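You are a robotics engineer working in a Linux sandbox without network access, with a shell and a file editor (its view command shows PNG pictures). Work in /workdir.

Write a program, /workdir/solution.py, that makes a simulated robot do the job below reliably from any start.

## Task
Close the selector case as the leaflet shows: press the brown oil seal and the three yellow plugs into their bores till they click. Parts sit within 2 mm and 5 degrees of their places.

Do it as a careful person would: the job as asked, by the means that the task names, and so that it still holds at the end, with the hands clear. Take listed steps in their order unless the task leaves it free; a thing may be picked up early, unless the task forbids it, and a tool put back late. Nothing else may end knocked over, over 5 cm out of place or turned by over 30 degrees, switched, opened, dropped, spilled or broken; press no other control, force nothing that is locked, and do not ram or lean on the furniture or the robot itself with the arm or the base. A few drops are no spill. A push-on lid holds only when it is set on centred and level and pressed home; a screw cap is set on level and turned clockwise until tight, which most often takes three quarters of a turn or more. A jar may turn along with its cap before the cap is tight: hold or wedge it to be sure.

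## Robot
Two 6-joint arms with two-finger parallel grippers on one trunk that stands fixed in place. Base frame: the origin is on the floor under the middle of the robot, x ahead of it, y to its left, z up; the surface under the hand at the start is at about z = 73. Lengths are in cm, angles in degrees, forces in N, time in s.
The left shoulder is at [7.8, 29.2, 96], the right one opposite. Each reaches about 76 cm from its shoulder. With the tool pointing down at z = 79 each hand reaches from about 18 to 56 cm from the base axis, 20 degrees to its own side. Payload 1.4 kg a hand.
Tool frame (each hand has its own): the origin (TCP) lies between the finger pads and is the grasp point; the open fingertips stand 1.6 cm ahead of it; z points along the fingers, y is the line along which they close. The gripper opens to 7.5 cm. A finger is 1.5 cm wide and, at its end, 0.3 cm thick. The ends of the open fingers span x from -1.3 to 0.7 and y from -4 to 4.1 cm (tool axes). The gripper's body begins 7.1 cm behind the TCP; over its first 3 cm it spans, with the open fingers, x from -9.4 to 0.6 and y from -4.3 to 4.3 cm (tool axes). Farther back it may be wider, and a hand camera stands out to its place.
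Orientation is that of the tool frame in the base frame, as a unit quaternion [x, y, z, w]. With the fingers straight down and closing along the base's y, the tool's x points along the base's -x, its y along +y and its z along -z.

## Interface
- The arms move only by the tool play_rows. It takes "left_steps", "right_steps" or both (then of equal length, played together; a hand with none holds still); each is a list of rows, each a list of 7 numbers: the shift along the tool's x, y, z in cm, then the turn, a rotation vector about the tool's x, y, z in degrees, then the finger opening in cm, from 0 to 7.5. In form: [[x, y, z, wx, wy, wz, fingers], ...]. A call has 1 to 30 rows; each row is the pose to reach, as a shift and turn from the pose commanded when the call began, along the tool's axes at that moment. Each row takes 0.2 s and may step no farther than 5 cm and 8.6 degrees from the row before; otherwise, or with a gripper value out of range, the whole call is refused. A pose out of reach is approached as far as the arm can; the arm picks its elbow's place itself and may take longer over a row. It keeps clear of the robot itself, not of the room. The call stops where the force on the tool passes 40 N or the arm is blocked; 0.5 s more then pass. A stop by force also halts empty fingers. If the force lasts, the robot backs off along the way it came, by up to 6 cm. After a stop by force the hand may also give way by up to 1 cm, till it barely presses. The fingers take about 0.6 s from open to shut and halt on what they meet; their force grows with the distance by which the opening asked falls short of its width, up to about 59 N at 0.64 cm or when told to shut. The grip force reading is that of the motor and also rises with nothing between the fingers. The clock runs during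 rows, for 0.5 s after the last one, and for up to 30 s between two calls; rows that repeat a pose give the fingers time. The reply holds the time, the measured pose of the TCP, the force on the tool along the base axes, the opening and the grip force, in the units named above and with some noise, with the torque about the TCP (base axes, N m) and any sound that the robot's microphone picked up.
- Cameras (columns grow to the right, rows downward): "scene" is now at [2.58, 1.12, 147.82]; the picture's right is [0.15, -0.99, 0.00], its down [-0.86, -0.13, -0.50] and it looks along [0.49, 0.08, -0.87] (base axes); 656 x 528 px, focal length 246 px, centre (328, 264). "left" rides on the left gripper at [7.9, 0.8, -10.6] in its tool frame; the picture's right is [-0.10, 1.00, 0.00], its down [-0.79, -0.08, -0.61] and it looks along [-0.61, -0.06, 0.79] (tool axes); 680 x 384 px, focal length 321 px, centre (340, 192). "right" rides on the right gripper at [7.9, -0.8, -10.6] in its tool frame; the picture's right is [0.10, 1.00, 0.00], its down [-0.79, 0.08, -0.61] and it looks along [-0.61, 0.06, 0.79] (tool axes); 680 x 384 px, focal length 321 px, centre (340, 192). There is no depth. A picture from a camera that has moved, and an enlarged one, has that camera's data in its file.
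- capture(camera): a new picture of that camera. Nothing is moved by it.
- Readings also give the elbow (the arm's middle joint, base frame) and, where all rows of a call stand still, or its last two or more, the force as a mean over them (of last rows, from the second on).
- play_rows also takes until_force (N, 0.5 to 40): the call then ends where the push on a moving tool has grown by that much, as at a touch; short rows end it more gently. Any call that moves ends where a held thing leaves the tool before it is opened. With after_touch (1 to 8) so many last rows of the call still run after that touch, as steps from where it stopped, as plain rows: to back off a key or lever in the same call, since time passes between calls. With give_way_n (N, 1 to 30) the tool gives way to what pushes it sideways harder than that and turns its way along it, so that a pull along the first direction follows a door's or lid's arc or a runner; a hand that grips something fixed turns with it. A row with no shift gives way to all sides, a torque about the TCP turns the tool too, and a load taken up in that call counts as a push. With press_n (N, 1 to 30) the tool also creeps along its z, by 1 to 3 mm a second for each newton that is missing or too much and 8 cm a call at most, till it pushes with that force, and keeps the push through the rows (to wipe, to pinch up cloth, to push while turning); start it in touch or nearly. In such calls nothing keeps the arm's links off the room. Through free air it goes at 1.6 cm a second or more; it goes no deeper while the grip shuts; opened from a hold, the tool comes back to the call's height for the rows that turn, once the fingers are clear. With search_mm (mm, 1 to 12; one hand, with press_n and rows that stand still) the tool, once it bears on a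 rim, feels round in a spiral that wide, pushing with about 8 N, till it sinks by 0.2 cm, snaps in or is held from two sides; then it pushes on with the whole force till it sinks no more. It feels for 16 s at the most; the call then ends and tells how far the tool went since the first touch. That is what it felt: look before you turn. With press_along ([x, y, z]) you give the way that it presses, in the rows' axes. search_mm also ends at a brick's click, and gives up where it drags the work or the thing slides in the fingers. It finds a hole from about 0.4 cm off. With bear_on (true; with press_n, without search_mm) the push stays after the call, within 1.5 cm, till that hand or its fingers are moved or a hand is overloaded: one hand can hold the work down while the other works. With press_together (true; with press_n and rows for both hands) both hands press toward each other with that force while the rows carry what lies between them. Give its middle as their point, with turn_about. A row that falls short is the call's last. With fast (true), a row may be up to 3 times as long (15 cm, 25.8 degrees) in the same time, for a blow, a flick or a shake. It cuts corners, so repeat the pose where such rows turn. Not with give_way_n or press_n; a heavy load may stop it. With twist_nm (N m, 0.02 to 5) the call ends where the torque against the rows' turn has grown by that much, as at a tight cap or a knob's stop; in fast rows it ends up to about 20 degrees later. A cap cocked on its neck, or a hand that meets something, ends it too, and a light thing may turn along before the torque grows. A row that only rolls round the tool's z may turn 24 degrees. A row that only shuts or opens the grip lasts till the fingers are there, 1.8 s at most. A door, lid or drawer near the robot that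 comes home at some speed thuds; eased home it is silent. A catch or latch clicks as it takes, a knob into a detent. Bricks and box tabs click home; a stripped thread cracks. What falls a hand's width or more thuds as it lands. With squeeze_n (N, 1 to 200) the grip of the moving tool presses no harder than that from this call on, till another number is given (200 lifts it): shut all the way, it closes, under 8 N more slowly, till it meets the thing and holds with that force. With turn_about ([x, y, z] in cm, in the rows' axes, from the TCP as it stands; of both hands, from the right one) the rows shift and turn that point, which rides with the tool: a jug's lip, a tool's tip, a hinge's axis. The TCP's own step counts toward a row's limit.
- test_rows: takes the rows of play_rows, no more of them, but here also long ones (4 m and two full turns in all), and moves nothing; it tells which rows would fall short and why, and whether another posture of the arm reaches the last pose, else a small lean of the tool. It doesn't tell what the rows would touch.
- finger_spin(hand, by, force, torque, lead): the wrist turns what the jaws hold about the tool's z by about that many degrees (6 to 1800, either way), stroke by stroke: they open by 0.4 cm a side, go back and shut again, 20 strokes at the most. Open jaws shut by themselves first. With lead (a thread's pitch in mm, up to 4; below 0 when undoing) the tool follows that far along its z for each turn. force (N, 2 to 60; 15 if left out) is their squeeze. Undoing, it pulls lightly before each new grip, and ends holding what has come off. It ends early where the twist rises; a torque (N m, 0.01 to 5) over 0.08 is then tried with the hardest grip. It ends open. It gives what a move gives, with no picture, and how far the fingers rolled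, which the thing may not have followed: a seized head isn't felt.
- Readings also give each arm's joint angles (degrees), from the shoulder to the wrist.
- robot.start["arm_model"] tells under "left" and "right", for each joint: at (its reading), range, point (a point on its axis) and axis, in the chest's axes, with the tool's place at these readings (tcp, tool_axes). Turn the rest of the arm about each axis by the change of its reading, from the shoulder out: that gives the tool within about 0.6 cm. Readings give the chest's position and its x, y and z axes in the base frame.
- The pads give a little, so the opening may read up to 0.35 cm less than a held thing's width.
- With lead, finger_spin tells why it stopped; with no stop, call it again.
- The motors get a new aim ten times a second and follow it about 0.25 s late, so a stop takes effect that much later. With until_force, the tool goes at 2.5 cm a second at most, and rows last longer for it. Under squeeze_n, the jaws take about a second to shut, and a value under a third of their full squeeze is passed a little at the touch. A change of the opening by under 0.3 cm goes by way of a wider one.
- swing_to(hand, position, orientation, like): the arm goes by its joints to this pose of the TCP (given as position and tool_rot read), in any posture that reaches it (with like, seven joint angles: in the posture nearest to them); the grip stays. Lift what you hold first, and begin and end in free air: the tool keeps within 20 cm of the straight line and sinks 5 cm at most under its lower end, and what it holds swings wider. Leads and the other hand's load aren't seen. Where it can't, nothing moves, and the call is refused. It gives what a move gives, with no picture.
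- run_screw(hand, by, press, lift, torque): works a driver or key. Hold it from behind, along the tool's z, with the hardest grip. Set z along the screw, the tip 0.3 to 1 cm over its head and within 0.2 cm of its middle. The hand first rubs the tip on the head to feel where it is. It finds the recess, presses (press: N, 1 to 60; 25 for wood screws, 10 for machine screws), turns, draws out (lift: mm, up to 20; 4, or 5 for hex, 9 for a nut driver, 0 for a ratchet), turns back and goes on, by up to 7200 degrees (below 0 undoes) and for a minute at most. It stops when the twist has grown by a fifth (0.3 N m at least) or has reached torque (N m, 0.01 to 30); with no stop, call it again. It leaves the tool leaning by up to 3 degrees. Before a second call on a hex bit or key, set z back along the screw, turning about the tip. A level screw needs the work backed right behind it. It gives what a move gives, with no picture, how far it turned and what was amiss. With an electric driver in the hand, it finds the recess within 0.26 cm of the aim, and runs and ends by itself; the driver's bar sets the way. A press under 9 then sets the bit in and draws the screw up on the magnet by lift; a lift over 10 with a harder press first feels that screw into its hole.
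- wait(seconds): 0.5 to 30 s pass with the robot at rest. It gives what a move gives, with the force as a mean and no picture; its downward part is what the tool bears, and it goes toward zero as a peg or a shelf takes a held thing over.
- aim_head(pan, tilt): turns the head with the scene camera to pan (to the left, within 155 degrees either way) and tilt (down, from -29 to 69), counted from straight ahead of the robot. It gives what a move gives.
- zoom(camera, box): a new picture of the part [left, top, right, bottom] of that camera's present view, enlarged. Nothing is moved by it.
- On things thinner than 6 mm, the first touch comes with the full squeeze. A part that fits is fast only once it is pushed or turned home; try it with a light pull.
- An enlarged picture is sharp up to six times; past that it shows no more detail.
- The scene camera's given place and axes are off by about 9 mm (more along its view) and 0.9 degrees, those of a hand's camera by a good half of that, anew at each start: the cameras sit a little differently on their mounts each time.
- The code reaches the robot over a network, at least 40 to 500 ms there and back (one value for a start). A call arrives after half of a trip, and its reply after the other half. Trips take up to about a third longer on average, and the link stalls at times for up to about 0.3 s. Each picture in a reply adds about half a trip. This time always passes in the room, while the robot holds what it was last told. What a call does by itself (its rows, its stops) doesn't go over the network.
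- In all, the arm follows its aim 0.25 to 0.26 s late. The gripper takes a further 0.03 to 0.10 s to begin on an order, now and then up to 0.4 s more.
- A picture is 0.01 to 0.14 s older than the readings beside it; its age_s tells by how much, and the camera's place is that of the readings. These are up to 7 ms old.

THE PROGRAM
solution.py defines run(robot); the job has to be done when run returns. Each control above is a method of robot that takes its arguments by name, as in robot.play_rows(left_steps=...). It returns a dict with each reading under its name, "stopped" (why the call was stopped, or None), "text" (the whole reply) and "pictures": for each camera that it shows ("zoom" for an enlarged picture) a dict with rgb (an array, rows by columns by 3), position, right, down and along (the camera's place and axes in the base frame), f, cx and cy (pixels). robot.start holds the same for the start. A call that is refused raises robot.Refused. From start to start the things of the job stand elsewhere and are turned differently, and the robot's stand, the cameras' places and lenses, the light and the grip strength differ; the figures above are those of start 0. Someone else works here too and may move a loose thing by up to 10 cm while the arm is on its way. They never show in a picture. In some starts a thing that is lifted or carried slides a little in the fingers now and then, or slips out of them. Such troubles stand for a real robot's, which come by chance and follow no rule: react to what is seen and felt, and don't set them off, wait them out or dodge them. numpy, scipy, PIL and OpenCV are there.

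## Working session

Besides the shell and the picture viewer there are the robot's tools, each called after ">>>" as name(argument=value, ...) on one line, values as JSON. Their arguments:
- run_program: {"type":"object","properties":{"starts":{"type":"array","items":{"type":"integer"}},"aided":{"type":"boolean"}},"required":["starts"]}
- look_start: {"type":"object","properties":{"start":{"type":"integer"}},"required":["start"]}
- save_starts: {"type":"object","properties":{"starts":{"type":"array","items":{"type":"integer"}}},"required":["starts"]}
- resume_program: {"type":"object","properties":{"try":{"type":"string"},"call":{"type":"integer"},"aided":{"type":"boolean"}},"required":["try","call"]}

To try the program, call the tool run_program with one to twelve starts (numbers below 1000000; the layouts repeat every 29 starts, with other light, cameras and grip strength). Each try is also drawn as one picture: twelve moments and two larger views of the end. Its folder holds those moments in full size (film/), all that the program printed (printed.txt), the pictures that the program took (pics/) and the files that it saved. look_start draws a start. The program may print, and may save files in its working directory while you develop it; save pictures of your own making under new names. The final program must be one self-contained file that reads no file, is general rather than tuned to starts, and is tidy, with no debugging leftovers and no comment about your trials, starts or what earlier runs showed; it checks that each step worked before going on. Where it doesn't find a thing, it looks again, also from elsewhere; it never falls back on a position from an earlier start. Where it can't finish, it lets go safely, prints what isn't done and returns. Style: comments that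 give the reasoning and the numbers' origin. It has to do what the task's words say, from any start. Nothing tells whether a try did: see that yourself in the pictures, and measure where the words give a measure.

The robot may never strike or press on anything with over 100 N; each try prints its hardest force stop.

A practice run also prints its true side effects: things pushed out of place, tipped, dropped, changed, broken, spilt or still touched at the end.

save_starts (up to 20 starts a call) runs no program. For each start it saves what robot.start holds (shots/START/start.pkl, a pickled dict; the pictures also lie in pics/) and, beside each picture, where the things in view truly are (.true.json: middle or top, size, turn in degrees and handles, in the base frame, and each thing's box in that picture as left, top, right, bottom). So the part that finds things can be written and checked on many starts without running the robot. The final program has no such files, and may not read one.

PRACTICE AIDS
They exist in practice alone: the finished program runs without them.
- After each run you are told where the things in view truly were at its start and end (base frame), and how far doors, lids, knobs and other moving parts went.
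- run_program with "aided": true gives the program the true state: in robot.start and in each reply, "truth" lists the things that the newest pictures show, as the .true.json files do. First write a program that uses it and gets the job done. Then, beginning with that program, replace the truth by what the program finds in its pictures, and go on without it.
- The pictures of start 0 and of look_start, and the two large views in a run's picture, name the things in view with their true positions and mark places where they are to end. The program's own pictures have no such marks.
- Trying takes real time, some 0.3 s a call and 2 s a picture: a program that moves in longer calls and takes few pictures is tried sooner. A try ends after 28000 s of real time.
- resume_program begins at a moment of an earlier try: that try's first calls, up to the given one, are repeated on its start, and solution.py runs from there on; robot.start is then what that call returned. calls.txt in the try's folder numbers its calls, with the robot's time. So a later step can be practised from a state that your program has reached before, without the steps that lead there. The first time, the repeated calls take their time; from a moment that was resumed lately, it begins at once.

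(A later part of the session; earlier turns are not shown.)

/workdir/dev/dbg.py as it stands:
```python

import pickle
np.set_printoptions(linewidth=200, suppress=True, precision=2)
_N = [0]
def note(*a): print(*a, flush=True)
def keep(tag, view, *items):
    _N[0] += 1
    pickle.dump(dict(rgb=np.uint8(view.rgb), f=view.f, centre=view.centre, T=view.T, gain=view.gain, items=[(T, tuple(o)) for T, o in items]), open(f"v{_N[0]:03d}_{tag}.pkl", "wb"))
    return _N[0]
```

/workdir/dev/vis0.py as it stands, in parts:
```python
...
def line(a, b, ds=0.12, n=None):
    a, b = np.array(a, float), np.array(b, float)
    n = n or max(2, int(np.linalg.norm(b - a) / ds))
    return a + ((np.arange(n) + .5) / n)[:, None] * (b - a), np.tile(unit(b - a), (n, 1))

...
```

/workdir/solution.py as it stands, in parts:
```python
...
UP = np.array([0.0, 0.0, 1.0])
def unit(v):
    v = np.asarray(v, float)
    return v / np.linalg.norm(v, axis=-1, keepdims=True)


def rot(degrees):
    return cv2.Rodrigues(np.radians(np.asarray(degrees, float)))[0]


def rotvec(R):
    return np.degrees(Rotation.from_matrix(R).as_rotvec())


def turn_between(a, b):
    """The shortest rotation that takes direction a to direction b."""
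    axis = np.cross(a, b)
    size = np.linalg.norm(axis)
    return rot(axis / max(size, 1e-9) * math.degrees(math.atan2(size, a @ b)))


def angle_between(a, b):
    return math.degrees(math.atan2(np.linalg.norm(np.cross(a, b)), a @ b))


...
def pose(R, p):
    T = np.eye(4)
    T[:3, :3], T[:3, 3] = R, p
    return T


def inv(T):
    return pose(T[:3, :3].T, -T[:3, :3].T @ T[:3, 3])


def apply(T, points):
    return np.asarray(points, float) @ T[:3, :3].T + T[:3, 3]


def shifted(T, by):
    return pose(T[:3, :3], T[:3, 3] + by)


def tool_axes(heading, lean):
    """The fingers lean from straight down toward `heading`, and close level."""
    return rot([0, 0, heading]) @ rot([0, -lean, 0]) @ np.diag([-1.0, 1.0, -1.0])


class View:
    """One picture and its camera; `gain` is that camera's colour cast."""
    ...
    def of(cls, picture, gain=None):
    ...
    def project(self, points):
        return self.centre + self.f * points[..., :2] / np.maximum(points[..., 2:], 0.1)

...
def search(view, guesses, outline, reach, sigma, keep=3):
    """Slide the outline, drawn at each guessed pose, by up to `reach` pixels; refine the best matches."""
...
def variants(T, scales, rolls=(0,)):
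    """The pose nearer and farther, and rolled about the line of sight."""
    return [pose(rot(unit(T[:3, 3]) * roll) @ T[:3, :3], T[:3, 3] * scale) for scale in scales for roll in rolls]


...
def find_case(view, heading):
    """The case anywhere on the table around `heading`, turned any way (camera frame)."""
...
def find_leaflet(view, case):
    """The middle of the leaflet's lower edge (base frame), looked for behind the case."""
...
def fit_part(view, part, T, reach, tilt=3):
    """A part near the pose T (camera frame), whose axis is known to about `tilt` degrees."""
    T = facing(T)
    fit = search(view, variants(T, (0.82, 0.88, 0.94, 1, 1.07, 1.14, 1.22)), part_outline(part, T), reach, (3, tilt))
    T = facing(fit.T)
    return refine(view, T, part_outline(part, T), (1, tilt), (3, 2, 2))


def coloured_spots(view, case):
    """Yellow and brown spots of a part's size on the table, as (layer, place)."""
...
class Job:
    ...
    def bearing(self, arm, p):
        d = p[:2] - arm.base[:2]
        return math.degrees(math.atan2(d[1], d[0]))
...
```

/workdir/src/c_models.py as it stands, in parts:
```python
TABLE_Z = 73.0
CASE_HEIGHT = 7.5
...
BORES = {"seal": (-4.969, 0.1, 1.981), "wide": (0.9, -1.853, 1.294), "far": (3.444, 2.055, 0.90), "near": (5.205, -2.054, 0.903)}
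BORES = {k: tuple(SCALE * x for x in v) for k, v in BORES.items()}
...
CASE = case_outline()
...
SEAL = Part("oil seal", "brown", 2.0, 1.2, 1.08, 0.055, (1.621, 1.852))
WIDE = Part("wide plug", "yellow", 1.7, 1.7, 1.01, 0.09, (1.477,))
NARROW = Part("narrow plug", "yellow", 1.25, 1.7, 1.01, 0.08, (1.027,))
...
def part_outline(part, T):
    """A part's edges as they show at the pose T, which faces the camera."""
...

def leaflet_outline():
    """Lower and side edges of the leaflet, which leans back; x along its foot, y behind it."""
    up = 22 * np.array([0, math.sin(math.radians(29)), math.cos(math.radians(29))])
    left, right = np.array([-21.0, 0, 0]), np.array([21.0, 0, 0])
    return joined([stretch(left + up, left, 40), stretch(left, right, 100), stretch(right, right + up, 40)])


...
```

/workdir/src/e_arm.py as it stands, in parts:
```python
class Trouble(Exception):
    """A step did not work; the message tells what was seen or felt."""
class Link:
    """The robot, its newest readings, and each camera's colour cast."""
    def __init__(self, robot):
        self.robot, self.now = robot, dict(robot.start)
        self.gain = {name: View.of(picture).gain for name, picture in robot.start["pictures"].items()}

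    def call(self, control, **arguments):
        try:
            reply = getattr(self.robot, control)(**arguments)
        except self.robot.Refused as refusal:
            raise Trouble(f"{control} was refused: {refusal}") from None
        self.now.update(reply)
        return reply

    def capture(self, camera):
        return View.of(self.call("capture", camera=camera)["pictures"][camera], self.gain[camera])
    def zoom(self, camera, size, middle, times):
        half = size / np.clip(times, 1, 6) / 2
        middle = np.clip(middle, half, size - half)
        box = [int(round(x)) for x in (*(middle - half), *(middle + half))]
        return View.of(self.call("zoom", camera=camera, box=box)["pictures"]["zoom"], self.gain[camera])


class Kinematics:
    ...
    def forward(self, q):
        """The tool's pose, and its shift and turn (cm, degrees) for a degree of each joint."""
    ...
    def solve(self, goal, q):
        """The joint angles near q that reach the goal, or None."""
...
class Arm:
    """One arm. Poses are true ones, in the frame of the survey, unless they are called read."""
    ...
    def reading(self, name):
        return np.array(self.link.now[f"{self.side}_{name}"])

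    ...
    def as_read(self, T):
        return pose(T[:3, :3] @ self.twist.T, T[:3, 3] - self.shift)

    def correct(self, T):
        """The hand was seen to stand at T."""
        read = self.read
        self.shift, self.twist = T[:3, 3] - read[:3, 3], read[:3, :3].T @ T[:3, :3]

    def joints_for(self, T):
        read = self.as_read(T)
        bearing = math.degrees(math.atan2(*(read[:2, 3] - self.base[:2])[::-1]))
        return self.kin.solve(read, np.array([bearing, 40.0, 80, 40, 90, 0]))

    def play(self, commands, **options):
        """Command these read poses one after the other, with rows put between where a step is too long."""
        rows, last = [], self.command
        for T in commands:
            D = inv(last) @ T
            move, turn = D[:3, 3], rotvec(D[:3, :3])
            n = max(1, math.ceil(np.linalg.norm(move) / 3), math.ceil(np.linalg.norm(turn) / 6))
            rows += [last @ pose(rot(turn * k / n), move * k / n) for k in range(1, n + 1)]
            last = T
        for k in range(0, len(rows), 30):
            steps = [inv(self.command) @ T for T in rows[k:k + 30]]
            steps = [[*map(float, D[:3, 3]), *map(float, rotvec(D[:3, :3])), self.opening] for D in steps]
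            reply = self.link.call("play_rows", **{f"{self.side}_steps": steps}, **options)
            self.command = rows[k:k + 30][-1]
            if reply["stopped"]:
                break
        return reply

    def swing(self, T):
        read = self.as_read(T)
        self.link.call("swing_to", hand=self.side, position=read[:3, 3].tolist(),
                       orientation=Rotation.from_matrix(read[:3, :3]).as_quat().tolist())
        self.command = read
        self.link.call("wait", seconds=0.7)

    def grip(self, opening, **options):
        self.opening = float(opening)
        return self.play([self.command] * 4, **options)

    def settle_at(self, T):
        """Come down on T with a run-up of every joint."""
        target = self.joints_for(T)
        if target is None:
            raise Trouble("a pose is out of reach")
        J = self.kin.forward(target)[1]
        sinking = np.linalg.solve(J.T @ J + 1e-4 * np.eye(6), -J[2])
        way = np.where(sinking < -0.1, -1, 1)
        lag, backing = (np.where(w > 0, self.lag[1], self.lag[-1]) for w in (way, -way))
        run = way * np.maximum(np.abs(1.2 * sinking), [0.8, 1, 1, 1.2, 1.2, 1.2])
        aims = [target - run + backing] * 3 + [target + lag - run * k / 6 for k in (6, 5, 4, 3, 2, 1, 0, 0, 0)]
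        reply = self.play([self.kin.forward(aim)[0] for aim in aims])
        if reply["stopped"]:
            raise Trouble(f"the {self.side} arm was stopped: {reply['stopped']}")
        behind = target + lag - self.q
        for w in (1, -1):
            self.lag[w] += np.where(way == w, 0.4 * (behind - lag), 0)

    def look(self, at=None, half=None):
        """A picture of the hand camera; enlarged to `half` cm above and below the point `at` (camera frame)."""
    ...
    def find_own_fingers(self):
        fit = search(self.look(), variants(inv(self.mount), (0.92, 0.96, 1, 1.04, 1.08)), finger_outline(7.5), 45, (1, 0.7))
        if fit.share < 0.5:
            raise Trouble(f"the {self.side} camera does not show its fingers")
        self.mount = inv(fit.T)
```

```bash
cd /workdir/src; python - <<'E'
s=open('e_arm.py').read()
s=s.replace('''        self.robot, self.now = robot, dict(robot.start)
''','''        self.robot, self.now, self.clicks = robot, dict(robot.start), 0
''').replace('''        self.now.update(reply)
''','''        self.now.update(reply)
        heard = [line for line in reply["text"].splitlines() if line.startswith("heard")]
        self.clicks += any("snap" in line or "click" in line for line in heard)
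''')
a=s.index('    def joints_for'); b=s.index('    def play')
s=s[:a]+'''    def bearing(self, point):
        return math.degrees(math.atan2(point[1] - self.base[1], point[0] - self.base[0]))

    def joints_for(self, T):
        return self.kin.solve(self.as_read(T), np.array([self.bearing(T[:3, 3]), 45.0, 70, 35, 90, 0]))

    def reaches(self, T):
        """With room to spare: the aim has to lead the soft arm by a few degrees."""
        q = self.joints_for(T)
        spare = np.array([4, 4, 18, 5, 4, 4])  # an elbow near straight gives no more reach
        return q is not None and np.all(q > self.kin.limits[:, 0] + spare) and np.all(q < self.kin.limits[:, 1] - 4)

    def drawn_in(self, T):
        """T, brought as little nearer to the shoulder as reaching it takes."""
        inward = unit((self.base - T[:3, 3]) * [1, 1, 0])
        for cm in range(25):
            if self.reaches(shifted(T, cm * inward)):
                return shifted(T, cm * inward)
        raise Trouble("a pose is out of reach")

'''+s[b:]
a=s.index('    def swing'); b=s.index('    def grip')
s=s[:a]+'''    def swing(self, T):
        """Go to T by the joints. Being absolute, this also makes the command known again after a press or stop."""
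        read, q = self.as_read(T), self.joints_for(T)
        if q is None:
            raise Trouble("a pose is out of reach")
        reply = self.link.call("swing_to", hand=self.side, position=read[:3, 3].tolist(), like=np.insert(q, 2, 0).tolist(),
                               orientation=Rotation.from_matrix(read[:3, :3]).as_quat().tolist())
        self.command = read
        self.check(reply)
        self.link.call("wait", seconds=0.7)

    def check(self, reply):
        if reply["stopped"]:
            raise Trouble(f"the {self.side} arm was stopped: {reply['stopped']}")

    def move(self, *poses):
        """Along straight lines; friction leaves it up to 2 cm short."""
        commands = [self.as_read(T) for T in poses]
        self.check(self.play(commands + commands[-1:]))

    def press(self, force, seconds=2.4, **options):
        down = (self.command[:3, :3].T @ self.read[:3, :3] @ self.T[:3, :3].T @ -UP).tolist()
        return self.play([self.command] * int(seconds * 5), press_n=force, press_along=down, **options)

'''+s[b:]
s=s.replace('''        reply = self.play([self.kin.forward(aim)[0] for aim in aims])
        if reply["stopped"]:
            raise Trouble(f"the {self.side} arm was stopped: {reply['stopped']}")
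''','''        self.check(self.play([self.kin.forward(aim)[0] for aim in aims]))
''')
open('e_arm.py','w').write(s)
E
cat > f_plan.py <<'E'


def hand_spheres(opening):
    """The hand as spheres (x, y, z, radius; tool frame): eight for the fingers, then body and camera."""
    finger = [(0.1, 0.1, 1.2, 0.5), (-0.5, 0.2, 0, 1.1), (-1.1, 0.5, -2, 1.7), (-1.8, 1.0, -4.5, 2.4)]
    spheres = [(x, side * (opening / 2 + y), z, r) for x, y, z, r in finger for side in (-1, 1)]
    spheres += [(x, y, -9, 2.4) for x in (-7.4, -4.4, -1.4) for y in (-3, 0, 3)]
    spheres += [(-4.4, 0, -13, 3.5), (-4.4, 0, -17, 3.5), (4, 0, -11.5, 1.5), (8.5, 0, -11.4, 2.8)]
    return np.array(spheres + [(7.9 * k, 0, -10.6 * k, 0.3) for k in (0.3, 0.5, 0.7)])  # the line of sight


class Room:
    """What the hand must keep clear of, as boxes (frame, low corner, high corner)."""

    def __init__(self, case, leaflet):
        self.case, self.leaflet = case, leaflet
        table = -CASE_HEIGHT
        self.boxes = [(case, (-9.1, -4.9, table), (9.1, 4.7, 0)),
                      (case, (-12.6, -7.9, table), (11.5, 7.7, table + 1)),  # its plate
                      (case, (-99, -99, table), (-43, 99, 15)),  # the next job's fixture
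                      (case, (43, -99, table), (99, 99, 99)),  # the wall
                      (np.eye(4), (-8, -41, 86), (15, 41, 100))]  # the robot's own shelf and shoulders
        if leaflet is not None:
            self.boxes.append((leaflet @ pose(rot([-LEAFLET_LEAN, 0, 0]), [0, 0, 0]), (-21, 0, 0), (21, 10, 31)))

    def clearance(self, T, opening, things=(), boxes=None):
        """The least gap between the hand at T and the room; `things` are parts, as (part, pose)."""
        spheres = hand_spheres(opening)
        points, radii = apply(T, spheres[:, :3]), spheres[:, 3]
        gaps = [(points[:, 2] - radii)[8:-3] - TABLE_Z]  # the fingers are meant to come near the table
        for frame, low, high in self.boxes if boxes is None else boxes:
            local = apply(inv(frame), points)
            out = np.maximum(np.array(low) - local, local - high)
            gaps.append(np.linalg.norm(np.maximum(out, 0), axis=1) + np.minimum(out.max(1), 0) - radii)
        for part, W in things:
            local = points - W[:3, 3]
            out = np.c_[np.hypot(local[:, 0], local[:, 1]) - part.radius, local[:, 2]]
            gaps.append(np.linalg.norm(np.maximum(out, 0), axis=1) - radii)
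        return np.concatenate(gaps).min()


GRIP_DEPTH = {"brown": 0.55, "yellow": 0.72}


def grasp_pose(part, top, heading, lean):
    """The hand's pose that holds the upright part whose top's middle is at `top`."""
    R = tool_axes(heading, lean)
    # The pads' lowest corner is their front one when leaning forward, else their back one.
    corner = np.array([np.interp(lean, (-10, 15), (-0.3, 0.45)), 0, 1.6])
    return pose(R, top - (GRIP_DEPTH[part.layer] - 0.2 * abs(math.sin(math.radians(lean)))) * UP - R @ corner)


def holding(held, top, heading):
    """The hand's pose that has the part it holds (pose `held` in the tool) upright with its top at `top`."""
    R = tool_axes(heading, math.degrees(math.atan2(-held[0, 2], -held[2, 2])))
    R = turn_between(R @ held[:3, 2], UP) @ R
    return pose(R, top - R @ held[:3, 3])
E
sed -i 's/up = 22 \* np.array(\[0, math.sin(math.radians(29)), math.cos(math.radians(29))\])/up = rot([-LEAFLET_LEAN, 0, 0]) @ [0, 0, 22]/; s/^def leaflet_outline/LEAFLET_LEAN = 29\n\n\ndef leaflet_outline/' c_models.py
cat > g_job.py <<'E'


Grasp = namedtuple("Grasp", "arm heading lean direct")
STEPS = [(SEAL, "seal"), (WIDE, "wide"), (NARROW, "far"), (NARROW, "near")]


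class Job:
    def __init__(self, robot):
        self.link = Link(robot)
        self.arms = [Arm(self.link, side) for side in ("left", "right")]
        self.heading = robot.start["head pan, tilt"][0]
        self.lens = View.of(robot.start["pictures"]["scene"])
        self.head_mount = np.eye(4)
        self.placed, self.checked = {}, set()

    def park(self, arm):
        heading = self.heading if arm.base[1] * self.heading < 0 else self.heading / 3
        arm.swing(pose(tool_axes(heading, 35), np.r_[arm.base[:2], 110] + 23 * rot([0, 0, heading])[:, 0]))

    def scene(self, middle, f):
        view = self.link.zoom("scene", self.lens.size, middle, f / self.lens.f)
        view.T = view.T @ self.head_mount
        return view

    def find_work(self):
        self.link.call("aim_head", pan=self.heading, tilt=57)
        view = self.scene(self.lens.size / 2, 560)
        fit = find_case(view, self.heading)
        T = view.T @ fit.T
        sight = T[:3, 3] - view.T[:3, 3]
        self.case = pose(turn_between(T[:3, 2], UP) @ T[:3, :3], T[:3, 3] + sight / sight[2] * (TABLE_Z + CASE_HEIGHT - T[2, 3]))
        self.head_mount = inv(view.T) @ self.case @ inv(fit.T)
        view.T = view.T @ self.head_mount
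        T = find_leaflet(view, self.case).T
        sight = T[:3, 3] - view.T[:3, 3]
        self.room = Room(self.case, pose(turn_between(T[:3, 2], UP) @ T[:3, :3], T[:3, 3] + sight / sight[2] * (TABLE_Z - T[2, 3])))

    def bore(self, name):
        return apply(self.case, [*BORES[name][:2], 0])

    def find_parts(self):
        view = self.scene(self.lens.size / 2, 560)
        self.loose = []
        for layer, spot in coloured_spots(view, self.case):
            local = apply(inv(self.case), spot)
            if apply(inv(self.room.leaflet), spot)[1] > 0 or (abs(local[0]) < 11 and -7 < local[1] < 9):
                continue
            if any(np.linalg.norm(spot - W[:3, 3]) < 3 for _, W in self.loose):
                continue
            near = self.scene(self.lens.project(apply(inv(view.T), spot)), 6 * self.lens.f)
            for part in (SEAL, WIDE, NARROW):
                if part.layer == layer:
                    fit = fit_part(near, part, inv(near.T) @ pose(np.eye(3), [*spot[:2], TABLE_Z + part.height]), 40, 1)
                    top = (near.T @ fit.T)[:3, 3]
                    note("scene", part.name, "%.2f %.2f" % fit[1:], top, keep("scene", near, (fit.T, part_outline(part, fit.T)))) #DBG
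                    if fit.share > 0.5 and abs(top[2] - TABLE_Z - part.height) < 4:
                        sight = top - near.T[:3, 3]
                        self.loose.append((part, pose(np.eye(3), top + sight / sight[2] * (TABLE_Z + part.height - top[2]))))

    def see_case(self, arm, rough=False):
        view = arm.look()
        T = inv(view.T) @ self.case
        if rough:
            fit = search(view, variants(T, (0.8, 0.9, 1, 1.11, 1.24), (-6, 0, 6)), CASE, 100, (3, 5))
        else:
            fit = search(view, variants(T, (0.94, 1, 1.06)), CASE, 30, (1, 2))
        n = keep("case", view, (fit.T, CASE)) #DBG
        if fit.share < 0.4:
            raise Trouble("the hand camera does not show the case")
        arm.correct(self.case @ inv(fit.T) @ inv(arm.mount))
        note("  case", n, "%.2f %.2f" % fit[1:], "shift", arm.shift, "twist", rotvec(arm.twist)) #DBG

    def see_part(self, arm, part, W, doubt, tilt=3):
        T = inv(arm.T @ arm.mount) @ W
        view = arm.look(T[:3, 3], part.radius + 0.6 + doubt)
        fit = fit_part(view, part, T, doubt * view.f / T[2, 3], tilt)
        n = keep("part", view, (fit.T, part_outline(part, fit.T))) #DBG
        note("  part", n, "%.2f %.2f" % fit[1:], (view.T @ fit.T)[:3, 3], np.degrees((view.T @ fit.T)[:2, 2]), "in tool", (arm.mount @ fit.T)[:3, 3], np.degrees((arm.mount @ fit.T)[:3, 2])) #DBG
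        if fit.share < 0.45:
            raise Trouble(f"the hand camera does not show the {part.name} where it should be")
        return view.T @ fit.T

    def insert_heading(self, arm, part, held, bore):
        top = self.bore(bore) + part.height * UP
        others = [(p, pose(np.eye(3), self.bore(b) + UP)) for b, p in self.placed.items()]
        for turn in (0, -15, 15, -30, 30):
            heading = arm.bearing(top) + turn
            T = holding(held, top, heading)
            if (arm.reaches(shifted(T, 2 * UP)) and arm.reaches(shifted(T, -2 * UP))
                    and self.room.clearance(shifted(T, -0.7 * UP), 2 * part.radius + 0.6, others, self.room.boxes[1:]) > 0.1):
                return heading
        return None

    def plan(self, part, W, bore):
        top, others = W[:3, 3], [thing for thing in self.loose if thing[1] is not W]
        options = []
        for arm in self.arms:
            distance = np.linalg.norm((top - arm.base)[:2])
            for lean in range(-30, 50, 5) if distance < 70 else ():
                held = inv(grasp_pose(part, top, 0, lean)) @ W
                direct = 5 <= lean <= 40 and self.insert_heading(arm, part, held, bore) is not None
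                for turn in range(-120, 121, 10):
                    T = grasp_pose(part, top, arm.bearing(top) + turn, lean)
                    gap = min(self.room.clearance(shifted(T, dz * UP), 2 * part.radius + 2, others) for dz in (0, 3))
                    cost = abs(lean - 25) / 10 + abs(turn) / 30 + 4 * (not direct) + 3 * max(0, 2.2 - gap) + distance / 100
                    if gap > 0.3:
                        options.append((cost, gap, T, Grasp(arm, arm.bearing(top) + turn, lean, direct)))
        for cost, gap, T, grasp in sorted(options, key=lambda option: option[0]):
            if grasp.arm.reaches(T) and grasp.arm.reaches(shifted(T, 1.5 * UP)):
                note("plan", grasp.arm.side, grasp[1:], "cost %.1f gap %.1f" % (cost, gap)) #DBG
                return grasp
        raise Trouble(f"no grasp reaches the {part.name}")

    def get_ready(self, arm):
        if arm.side not in self.checked:
            arm.find_own_fingers()
            heading = arm.bearing(self.case[:3, 3])
            arm.swing(arm.drawn_in(pose(tool_axes(heading, 20), self.case[:3, 3] + 12 * UP - 4 * rot([0, 0, heading])[:, 0])))
            self.see_case(arm, rough=True)
            self.checked.add(arm.side)

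    def pick(self, part, W, grasp):
        arm = grasp.arm
        self.get_ready(arm)
        arm.grip(min(7.5, 2 * part.radius + 2))
        goal = grasp_pose(part, W[:3, 3], grasp.heading, grasp.lean)
        back = 6 * unit((goal @ arm.mount)[:3, 3] - W[:3, 3]) + 9 * UP
        arm.swing(arm.drawn_in(shifted(goal, back)))
        W = self.see_part(arm, part, W, 3)
        goal = grasp_pose(part, W[:3, 3], grasp.heading, grasp.lean)
        arm.move(arm.drawn_in(shifted(goal, 8 * UP)), arm.drawn_in(shifted(goal, 3 * UP)))
        arm.settle_at(shifted(goal, 1.5 * UP))
        for _ in range(6):
            W = self.see_part(arm, part, W, 1.5)
            goal = grasp_pose(part, W[:3, 3], grasp.heading, grasp.lean)
            miss = rot([0, 0, -grasp.heading]) @ (arm.T[:3, 3] - goal[:3, 3])
            note("  grasp err", miss) #DBG
            if np.all(np.abs(miss) < [0.2, 0.3, 0.12]):
                break
            arm.settle_at(goal)
        arm.grip(0)
        note("  width", arm.reading("width"), arm.reading("finger_force")) #DBG
        if abs(arm.reading("width") - 2 * part.radius + 0.15) > 0.35:
            raise Trouble(f"the fingers did not close on the {part.name}")
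        held = inv(arm.T) @ self.see_part(arm, part, W, 0.8)
        arm.move(*(arm.drawn_in(shifted(goal, dz * UP)) for dz in (3, 8, 13)))
        return inv(arm.T) @ self.see_part(arm, part, arm.T @ held, 0.8, 8)

    def offset(self, W, part, bore):
        """How far the part's foot is from its bore's mouth, and its tilt."""
        return apply(W, [0, 0, -part.height]) - self.bore(bore), angle_between(W[:3, 2], UP)

    def insert(self, arm, part, held, bore):
        heading = self.insert_heading(arm, part, held, bore)
        if heading is None:
            raise Trouble("the bore is out of reach")

        def over(gap):
            return holding(held, self.bore(bore) + (part.height + gap) * UP, heading)

        def measure():
            nonlocal held
            self.see_case(arm)
            held = inv(arm.T) @ self.see_part(arm, part, arm.T @ held, 0.8, 8)
            off, tilt = self.offset(arm.T @ held, part, bore)
            note("  offset", rot([0, 0, -heading]) @ off, "tilt %.1f" % tilt, "F", arm.reading("ft_force"), "clicks", self.link.clicks) #DBG
            return off, tilt

        arm.swing(arm.drawn_in(over(5)))
        measure()
        arm.settle_at(over(1.5))
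        measure()
        for _ in range(6):
            arm.settle_at(over(0.4))
            off, tilt = measure()
            if np.hypot(*off[:2]) < 0.09 and tilt < 1.5 and off[2] < 0.7:
                break
        clicks = self.link.clicks
        for force in (7, 15, 22, 30):
            note(" press", force) #DBG
            arm.press(force)
            measure()
            truth(self) #DBG
            if self.link.clicks > clicks:
                break
        arm.grip(2 * part.radius + 0.6)
        measure()
        arm.play([shifted(arm.command, 7 * UP)] * 2)
        self.placed[bore] = part


def run(robot):
    job = Job(robot)
    for arm in job.arms:
        job.park(arm)
    job.find_work()
    for part, bore in STEPS:
        job.find_parts()
        note("==", part.name, bore) #DBG
        W = [W for p, W in job.loose if p is part][0]
        try:
            grasp = job.plan(part, W, bore)
            held = job.pick(part, W, grasp)
            job.insert(grasp.arm, part, held, bore)
        except Trouble as trouble:
            print("TROUBLE", trouble)
            return
        job.park(grasp.arm)
E
cat >> ../dev/dbg.py <<'E'
def truth(job):
    for t in job.link.now.get("truth", []):
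        if ("plug" in t["name"] or "seal" in t["name"]) and t["centre"][2] > 76: note("    truth", t["name"], t["centre"], t["tilt"], t["foot_top_z"])
_call = Link.call
def _logged(self, control, **kw):
    r = _call(self, control, **kw); self.n = getattr(self, "n", 0) + 1
    extra = [l for l in r["text"].splitlines() if not l.startswith(("left", "right", "chest", "head pan", "time", "stops so far", "truth")) and l.strip()] if control not in ("zoom", "capture") else []
    if r.get("stopped") or extra: note("  !!", self.n, control, r.get("stopped"), extra)
    return r
Link.call = _logged
E
cat > /workdir/dev/mk.sh <<'E'
#!/bin/bash
# dev build: with debug lines; "mk.sh final": without
cd /workdir
if [ "$1" = final ]; then cat src/[a-z]_*.py | grep -v '#DBG' > solution.py; else cat src/[a-z]_*.py dev/dbg.py $1 > solution.py; fi
python -c "import solution"
E
chmod +x /workdir/dev/mk.sh; /workdir/dev/mk.sh
```

```text
(no output)
```

>>> run_program(starts=[8,9], aided=true)

```text
start 8: the program ran to its end; ended at 55 s after 41 calls; force stops 0; side effects: sl seal is still touched; picture: runs/013_start8/film.png
truly, at the start (base frame, cm): oil seal middle [38.7, -5.9, 73.6], turned 89.0 degrees; wide bore plug middle [38.2, 17.8, 73.8], turned -174.0 degrees; narrow bore plug middle [54.9, -14.7, 73.8], turned -76.0 degrees; narrow bore plug middle [35.8, -12.9, 73.8], turned 109.0 degrees
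truly, at the end (base frame, cm): oil seal middle [53.7, 6.2, 80.6], turned 111.0 degrees; wide bore plug middle [38.2, 17.8, 73.8], turned -174.0 degrees; narrow bore plug middle [54.9, -14.7, 73.8], turned -76.0 degrees; narrow bore plug middle [35.8, -12.9, 73.8], turned 109.0 degrees; leaflet middle [78.4, -7.1, 86.3], turned -99.0 degrees
scene wide plug 0.65 0.43 [ 72.33 -20.44  49.52] 1
scene narrow plug 0.95 0.12 [ 54.98 -15.22  74.21] 2
scene wide plug 0.95 0.11 [37.79 17.47 74.73] 3
scene narrow plug 0.44 0.54 [35.57 16.07 80.  ] 4
scene oil seal 0.97 0.17 [38.33 -6.31 74.31] 5
scene wide plug 0.56 0.42 [ 46.49 -18.12  49.76] 6
scene narrow plug 0.96 0.11 [ 35.56 -13.45  74.48] 7
== oil seal seal
plan left (-48.273138747251664, 25, True) cost 0.5 gap 2.6
  case 8 0.95 0.22 shift [-0.31  0.27 -0.37] twist [-1.18  3.76  1.15]
  part 9 0.70 0.28 [38.06 -6.95 74.42] [-0.36  0.8 ] in tool [-0.83 -1.04 13.4 ] [-21.25   0.68 -53.2 ]
  part 10 0.91 0.24 [37.8  -6.95 74.46] [0.08 0.17] in tool [ 1.18 -0.09  2.39] [-24.4    0.01 -51.84]
  grasp err [0.32 0.09 1.49]
  part 11 0.93 0.25 [37.81 -7.   74.46] [-0.12  0.08] in tool [ 0.4  -0.02  1.18] [-24.45  -0.34 -51.82]
  grasp err [0.12 0.03 0.06]
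  width 3.86 51.5
  part 12 0.84 0.33 [37.81 -6.99 74.46] [-0.03  0.23] in tool [ 0.37 -0.01  1.15] [-24.36  -0.04 -51.86]
  part 13 0.77 0.31 [37.67 -6.6  85.41] [ 1.34 -1.44] in tool [ 0.35 -0.01  1.19] [-24.43  -0.15 -51.83]
  case 14 0.96 0.20 shift [-0.2   0.39 -0.49] twist [-1.1   3.78  0.85]
  part 15 0.65 0.42 [53.51  6.12 87.26] [-1.21  0.49] in tool [ 0.41 -0.01  1.09] [-24.23  -0.21 -51.92]
  offset [-0.02  0.3   5.57] tilt 1.3 F [-9.9  5.8 -1.4] clicks 0
  case 16 0.84 0.21 shift [-0.18  0.5  -0.46] twist [-0.88  3.68  0.8 ]
  part 17 0.67 0.40 [53.61  5.89 83.33] [-0.16  0.19] in tool [ 0.35 -0.01  1.18] [-24.16  -0.21 -51.95]
  offset [0.16 0.14 1.63] tilt 0.2 F [ 0.9 -0.5  3.8] clicks 0
  case 18 0.79 0.20 shift [-0.16  0.52 -0.45] twist [-0.88  3.74  0.82]
  part 19 0.71 0.35 [53.44  5.82 82.17] [ 0.21 -0.25] in tool [ 0.36 -0.01  1.17] [-24.35  -0.35 -51.86]
  offset [0.02 0.   0.47] tilt 0.3 F [0.6 1.4 3.3] clicks 0
 press 7
  case 20 0.77 0.19 shift [-0.17  0.55 -0.33] twist [-0.93  3.69  0.84]
  part 21 0.34 0.29 [53.38  5.85 81.23] [ 0.5  -0.22] in tool [ 0.43 -0.01  1.06] [-24.67   0.03 -51.71]
TROUBLE the hand camera does not show the oil seal where it should be

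start 9: the program ran to its end; ended at 277 s after 170 calls; force stops 1, the hardest at 40 N; side effects: sl plug is still touched; sl plug does not stay where it was left; picture: runs/013_start9/film.png
truly, at the start (base frame, cm): oil seal middle [38.7, 9.3, 73.6], turned -133.0 degrees; wide bore plug middle [50.7, 21.4, 73.8], turned -69.0 degrees; narrow bore plug middle [40.6, -5.6, 73.8], turned 37.0 degrees; narrow bore plug middle [57.7, 19.8, 73.8], turned 11.0 degrees; star knob middle [47.8, 40.7, 74.0], turned -90.0 degrees; star knob middle [55.3, 40.7, 74.0], turned -90.0 degrees
truly, at the end (base frame, cm): oil seal middle [53.7, 6.2, 80.5], turned -127.0 degrees; wide bore plug middle [51.7, 0.2, 80.7], turned -90.0 degrees; narrow bore plug middle [51.6, -4.4, 82.8], turned 32.0 degrees; narrow bore plug middle [55.7, -2.4, 80.6], turned -10.0 degrees; leaflet middle [81.5, 3.2, 86.3], turned -92.0 degrees; star knob middle [47.8, 40.7, 74.0], turned -90.0 degrees
truly, parts that move: yellow tilting fixture turns from 0 (shut) to 40 (open) degrees: -0 at the start, -0 to -0 on the way, -0 at the end
  0.34] tilt 0.1 F [1.  0.5 2.8] clicks 1
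 press 7
  case 75 0.67 0.10 shift [ 1.64 -1.29  0.02] twist [1.21 1.05 2.12]
  part 76 0.66 0.21 [57.23 -4.24 81.99] [-0.33  0.19] in tool [ 0.14 -0.    1.08] [-28.93   0.68 -49.45]
  offset [ 0.05 -0.01 -0.21] tilt 0.4 F [1.  0.5 8.8] clicks 1
    truth oil seal [53.7, 6.2, 80.5] 0 [79.9, 81.1]
    truth wide bore plug [51.7, 0.2, 80.7] 0 [79.8, 81.5]
    truth narrow bore plug [55.7, -2.4, 81.1] 0 [80.3, 82.0]
 press 15
  !! 136 play_rows None ['heard: snap']
  case 77 0.61 0.12 shift [ 1.62 -1.27  0.14] twist [1.21 0.98 2.07]
  part 78 0.64 0.32 [57.29 -4.28 81.45] [-0.46  0.26] in tool [0.1  0.   1.14] [-28.99   0.82 -49.41]
  offset [ 0.13 -0.01 -0.75] tilt 0.5 F [-3.1  3.6 16.4] clicks 2
    truth oil seal [53.7, 6.2, 80.5] 0 [79.9, 81.1]
    truth wide bore plug [51.7, 0.2, 80.7] 0 [79.8, 81.5]
    truth narrow bore plug [55.7, -2.4, 80.6] 0 [79.8, 81.5]
  case 79 0.58 0.11 shift [ 1.62 -1.28  0.14] twist [1.16 0.97 2.04]
  part 80 0.78 0.19 [57.24 -4.25 81.48] [-0.09  0.29] in tool [ 0.28 -0.08  0.84] [-29.73   1.01 -48.97]
  offset [ 0.06 -0.01 -0.72] tilt 0.3 F [-1.2  3.9 17.1] clicks 2
scene wide plug 0.42 0.47 [50.04 -9.06 59.17] 81
scene narrow plug 0.96 0.12 [42.11 -7.34 74.44] 82
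== narrow plug near
plan right (32.239900367197144, 25, True) cost 0.4 gap 3.1
  case 83 0.79 0.11 shift [ 1.08 -1.43  0.18] twist [-0.09 -0.89 -0.41]
  part 84 0.91 0.11 [41.88 -7.27 74.49] [-0.24 -0.15] in tool [-2.02  0.23 13.34] [-20.54   0.61 -53.48]
  part 85 0.95 0.10 [41.75 -7.21 74.47] [-0.07  0.  ] in tool [0.85 0.08 2.24] [-24.12   0.43 -51.97]
  grasp err [ 0.1  -0.1   1.39]
  part 86 0.94 0.12 [41.78 -7.15 74.45] [-0.16  0.05] in tool [0.01 0.05 0.98] [-24.02   0.13 -52.02]
  grasp err [-0.13 -0.05 -0.11]
  width 2.33 50.5
  part 87 0.67 0.14 [41.79 -7.19 74.46] [-0.33  0.55] in tool [-0.01 -0.    0.95] [-24.07   0.62 -51.99]
  part 88 0.71 0.16 [41.75 -7.31 86.18] [0.64 0.88] in tool [-0.02 -0.    0.97] [-24.09   0.41 -51.98]
  case 89 0.78 0.11 shift [ 1.22 -1.48  0.38] twist [-0.14 -1.02 -0.36]
  part 90 0.74 0.13 [53.27 -6.06 87.99] [-1.34 -0.3 ] in tool [-0.03 -0.    0.97] [-24.14   0.44 -51.96]
  offset [ 0.27 -0.2   5.79] tilt 1.4 F [-8.9 -4.6 -1.6] clicks 2
  case 91 0.71 0.10 shift [ 1.35 -1.69  0.36] twist [-0.18 -0.98 -0.19]
  part 92 0.39 0.39 [52.88 -6.33 83.89] [-3.21 -1.12] in tool [ 0.15 -0.02  0.61] [-20.99   0.96 -53.3 ]
TROUBLE the hand camera does not show the narrow plug where it should be
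```

```bash
cd /workdir; wc -l src/*.py dev/*.py; cat src/a_geo.py src/b_vis.py
```

```text
   61 src/a_geo.py
  177 src/b_vis.py
   79 src/c_models.py
   43 src/d_find.py
  208 src/e_arm.py
   57 src/f_plan.py
  208 src/g_job.py
   53 dev/ba.py
   32 dev/ba2.py
   33 dev/ba3.py
   19 dev/dbg.py
   23 dev/e1.py
   54 dev/e2.py
   24 dev/e3.py
   23 dev/e4.py
   13 dev/e5.py
   26 dev/e6.py
   48 dev/fing.py
   68 dev/kin.py
   19 dev/lib.py
    9 dev/mont.py
  105 dev/parts0.py
    8 dev/pk.py
   62 dev/rob0.py
   10 dev/show.py
   13 dev/t1.py
   19 dev/t10.py
   16 dev/t11.py
   29 dev/t12.py
   25 dev/t13.py
   50 dev/t14.py
   14 dev/t2.py
   17 dev/t3.py
   18 dev/t4.py
   11 dev/t5.py
   26 dev/t6.py
   33 dev/t7.py
   12 dev/t8.py
   12 dev/t9.py
   69 dev/vis0.py
  118 dev/x1.py
 1944 total
import math
from collections import namedtuple

import cv2
import numpy as np
from scipy.ndimage import map_coordinates, maximum_filter
from scipy.spatial.transform import Rotation

UP = np.array([0.0, 0.0, 1.0])


def unit(v):
    v = np.asarray(v, float)
    return v / np.linalg.norm(v, axis=-1, keepdims=True)


def rot(degrees):
    return cv2.Rodrigues(np.radians(np.asarray(degrees, float)))[0]


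def rotvec(R):
    return np.degrees(Rotation.from_matrix(R).as_rotvec())


def turn_between(a, b):
    """The shortest rotation that takes direction a to direction b."""
    axis = np.cross(a, b)
    size = np.linalg.norm(axis)
    return rot(axis / max(size, 1e-9) * math.degrees(math.atan2(size, a @ b)))


def angle_between(a, b):
    return math.degrees(math.atan2(np.linalg.norm(np.cross(a, b)), a @ b))


def nearest_rotation(M):
    u, _, vt = np.linalg.svd(np.asarray(M, float))
    return u @ vt


def pose(R, p):
    T = np.eye(4)
    T[:3, :3], T[:3, 3] = R, p
    return T


def inv(T):
    return pose(T[:3, :3].T, -T[:3, :3].T @ T[:3, 3])


def apply(T, points):
    return np.asarray(points, float) @ T[:3, :3].T + T[:3, 3]


def shifted(T, by):
    return pose(T[:3, :3], T[:3, 3] + by)


def tool_axes(heading, lean):
    """The fingers lean from straight down toward `heading`, and close level."""
    return rot([0, 0, heading]) @ rot([0, -lean, 0]) @ np.diag([-1.0, 1.0, -1.0])


class View:
    """One picture and its camera; `gain` is that camera's colour cast."""

    def __init__(self, rgb, f, centre, T, gain):
        self.rgb, self.f, self.centre, self.T, self.gain = rgb, f, np.asarray(centre, float), T, gain
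        self.size = np.array(rgb.shape[1::-1])
        self.layers = {}

    @classmethod
    def of(cls, picture, gain=None):
        rgb = np.asarray(picture["rgb"], np.float32)
        if gain is None:  # table and walls are grey, so the median colour is the cast
            some = rgb[::4, ::4].reshape(-1, 3) + 1
            gain = np.median(some / some.mean(1, keepdims=True), 0)
        axes = nearest_rotation(np.array([picture[k] for k in ("right", "down", "along")]).T)
        # The given centre counts from the picture's corner, arrays from the first pixel's middle.
        centre = picture["cx"] - 0.5, picture["cy"] - 0.5
        return cls(rgb, float(picture["f"]), centre, pose(axes, picture["position"]), gain)

    def layer(self, name):
        if name not in self.layers:
            weights = np.float32(LAYERS[name] / self.gain)
            self.layers[name] = cv2.GaussianBlur(self.rgb @ weights, (0, 0), 0.8)
        return self.layers[name]

    def project(self, points):
        return self.centre + self.f * points[..., :2] / np.maximum(points[..., 2:], 0.1)

    def rays(self, pixels):
        xy = (np.asarray(pixels, float) - self.centre) / self.f
        return np.concatenate([xy, np.ones_like(xy[..., :1])], -1)

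    def inside(self, pixels, border=2):
        return np.all((pixels >= border) & (pixels < self.size - 1 - border), -1)

    def squared_to(self, plane, half, px_per_cm):
        """The picture as taken from the same spot straight down on the frame `plane`."""
        T = pose(plane[:3, :3] @ np.diag([1.0, -1.0, -1.0]), self.T[:3, 3])
        middle = apply(inv(T), plane[:3, 3])
        n = int(2 * half * px_per_cm)
        f, centre = px_per_cm * middle[2], n / 2 - px_per_cm * middle[:2]
        flat = View(np.empty((n, n, 3)), f, centre, T, self.gain)
        rays = flat.rays(np.dstack(np.meshgrid(np.arange(n), np.arange(n))))
        source = np.float32(self.project(100 * rays @ T[:3, :3].T @ self.T[:3, :3]))
        flat.rgb = cv2.remap(self.rgb, source, None, cv2.INTER_LINEAR)
        return flat


LAYERS = {"grey": np.array([1, 1, 1]) / 3, "yellow": np.array([0.5, 0.5, -1]), "brown": np.array([2, -1, -1])}

# Points on a thing's edges, the edge's direction there, and the layer that shows the edge.
# Seen along the direction, that layer is higher on the left than on the right.
Outline = namedtuple("Outline", "points tangents layer")
Fit = namedtuple("Fit", "T share error")


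def arc(x, y, z, r, count, start=0, span=360, layer="grey", way=1):
    """An arc whose inside is the higher side; with way -1, the lower."""
    a = np.radians(start + (np.arange(count) + 0.5) / count * span)
    points = np.c_[x + r * np.cos(a), y + r * np.sin(a), np.zeros(count) + z]
    return Outline(points, way * np.c_[-np.sin(a), np.cos(a), np.zeros(count)], np.full(count, layer, "U6"))


def stretch(a, b, count, layer="grey"):
    a, b = np.array(a, float), np.array(b, float)
    points = a + ((np.arange(count) + 0.5) / count)[:, None] * (b - a)
    return Outline(points, np.tile(unit(b - a), (count, 1)), np.full(count, layer, "U6"))


def joined(pieces):
    return Outline(*(np.concatenate(column) for column in zip(*pieces)))


def only(outline, keep):
    return Outline(*(column[keep] for column in outline))


def drawn(view, T, outline):
    """Where the outline's points fall in the picture, and the way its layer should rise there."""
    pixels = view.project(apply(T, outline.points))
    step = view.project(apply(T, outline.points + 0.01 * outline.tangents)) - pixels
    return pixels, unit(np.c_[step[:, 1], -step[:, 0]] + 1e-12)


def find_edges(view, outline, pixels, normals, reach):
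    """For each point the best rise within `reach` pixels along its normal: offset and height."""
    s = np.arange(-reach - 1, reach + 1.01, 0.5)
    profile = np.zeros((len(pixels), len(s)))
    for name in set(outline.layer):
        k = outline.layer == name
        for side in (-1.5, 0, 1.5):  # three lines side by side average out the grain
            at = pixels[k] + side * normals[k, ::-1] * [-1, 1]
            at = at[:, None] + s[:, None] * normals[k, None]
            profile[k] += map_coordinates(view.layer(name), [at[..., 1], at[..., 0]], order=1, mode="nearest") / 3
    rise = (profile[:, 3:] + profile[:, 2:-1] - profile[:, 1:-2] - profile[:, :-3]) / 2
    s = (s[2:-3] + s[3:-2]) / 2
    before, here, after = rise[:, :-2], rise[:, 1:-1], rise[:, 2:]
    peak = (here >= before) & (here >= after) & (here > 0)
    merit = np.sqrt(np.where(peak, here, 0)) * np.exp(-(s / reach) ** 2)
    k = np.arange(len(pixels)), merit.argmax(1)
    curve = np.minimum(before[k] - 2 * here[k] + after[k], -1e-6)
    offset = s[k[1]] + np.clip(0.25 * (before[k] - after[k]) / curve, -0.5, 0.5)
    return offset, np.where(peak[k] & view.inside(pixels), here[k], 0)


def solve_pose(view, T, points, targets, normals, scale, prior, sigma):
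    """Robust Gauss-Newton for the pose that puts each point on its edge.

    `sigma` tells how far (cm, degrees) it may plausibly be from the pose `prior`."""
    stiffness = (scale / np.repeat(sigma, 3)) ** 2
    for _ in range(6):
        X = apply(T, points)
        miss = np.sum((view.project(X) - targets) * normals, 1)
        slope = view.f * np.c_[normals, -np.sum(normals * X[:, :2], 1) / X[:, 2]] / X[:, 2:]
        J = np.c_[slope, np.radians(np.cross(X - T[:3, 3], slope))]
        weight = 1 / (1 + (miss / scale) ** 2)
        off = np.r_[T[:3, 3] - prior[:3, 3], rotvec(T[:3, :3] @ prior[:3, :3].T)]
        step = -np.linalg.solve(J.T * weight @ J + np.diag(stiffness), J.T @ (weight * miss) + stiffness * off)
        T = pose(rot(step[3:]) @ T[:3, :3], T[:3, 3] + step[:3])
    return T, miss


def refine(view, T, outline, sigma, reaches=(8, 5, 3, 2, 2)):
    """Pull the outline onto the picture's edges; `share` is how much of it lies on one."""
    prior = T
    for reach in reaches:
        pixels, normals = drawn(view, T, outline)
        offset, height = find_edges(view, outline, pixels, normals, reach)
        ok = height > 1.5  # grey levels a pixel; the grain stays below that
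        if ok.sum() < 20:
            return Fit(T, 0.0, 9.0)
        targets = pixels + offset[:, None] * normals
        T, miss = solve_pose(view, T, outline.points[ok], targets[ok], normals[ok], max(0.4, reach / 5), prior, sigma)
    in_view = max(view.inside(pixels).sum(), 0.6 * len(pixels))
    return Fit(T, np.sum(np.abs(miss) < 0.8) / in_view, np.median(np.abs(miss)))


def search(view, guesses, outline, reach, sigma, keep=3):
    """Slide the outline, drawn at each guessed pose, by up to `reach` pixels; refine the best matches."""
    # Shrunk till the thing is some 70 pixels wide, the match forgives a few percent in shape.
    shrink = max(1.0, np.ptp(drawn(view, guesses[0], outline)[0], axis=0).max() / 70)
    names = sorted(set(outline.layer))
    fields = []
    for name in names:
        small = cv2.resize(view.layer(name), None, fx=1 / shrink, fy=1 / shrink, interpolation=cv2.INTER_AREA)
        slope = np.dstack([cv2.Sobel(small, cv2.CV_32F, *d, scale=1 / 8) for d in ((1, 0), (0, 1))])
        fields.append(cv2.GaussianBlur(slope / (np.linalg.norm(slope, axis=2, keepdims=True) + 4), (0, 0), 0.7))
    field, r = np.dstack(fields), int(reach / shrink) + 1
    matches = []
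    for T in guesses:
        pixels, normals = drawn(view, T, outline)
        near = view.inside(pixels, -reach)
        if near.sum() < 20:
            continue
        cells = np.round((pixels[near] + 0.5) / shrink - 0.5).astype(int)
        low, size = cells.min(0), np.ptp(cells, axis=0) + 1
        stamp = np.zeros((size[1], size[0], field.shape[2]), np.float32)
        column = 2 * np.searchsorted(names, outline.layer[near])
        for k in (0, 1):
            np.add.at(stamp, (cells[:, 1] - low[1], cells[:, 0] - low[0], column + k), normals[near, k])
        window = cv2.warpAffine(field, np.float32([[1, 0, r - low[0]], [0, 1, r - low[1]]]), tuple(size + 2 * r))
        _, score, _, at = cv2.minMaxLoc(cv2.matchTemplate(window, stamp, cv2.TM_CCORR))
        matches.append((score, T, pixels + (np.array(at) - r) * shrink, normals))
    fits = [Fit(guesses[0], 0.0, 9.0)]
    for _, T, targets, normals in sorted(matches, key=lambda m: -m[0])[:keep]:
        middle = view.project(T[:3, 3]) + np.mean(targets - drawn(view, T, outline)[0], 0)
        T = pose(T[:3, :3], view.rays(middle) * T[2, 3])
        T, _ = solve_pose(view, T, outline.points, targets, normals, 3 * shrink, T, (10, sigma[1]))
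        fits.append(refine(view, T, outline, sigma, (round(2 * shrink + 2), round(shrink + 2), 3, 2, 2)))
    return max(fits, key=lambda fit: fit.share)


def variants(T, scales, rolls=(0,)):
    """The pose nearer and farther, and rolled about the line of sight."""
    return [pose(rot(unit(T[:3, 3]) * roll) @ T[:3, :3], T[:3, 3] * scale) for scale in scales for roll in rolls]
```

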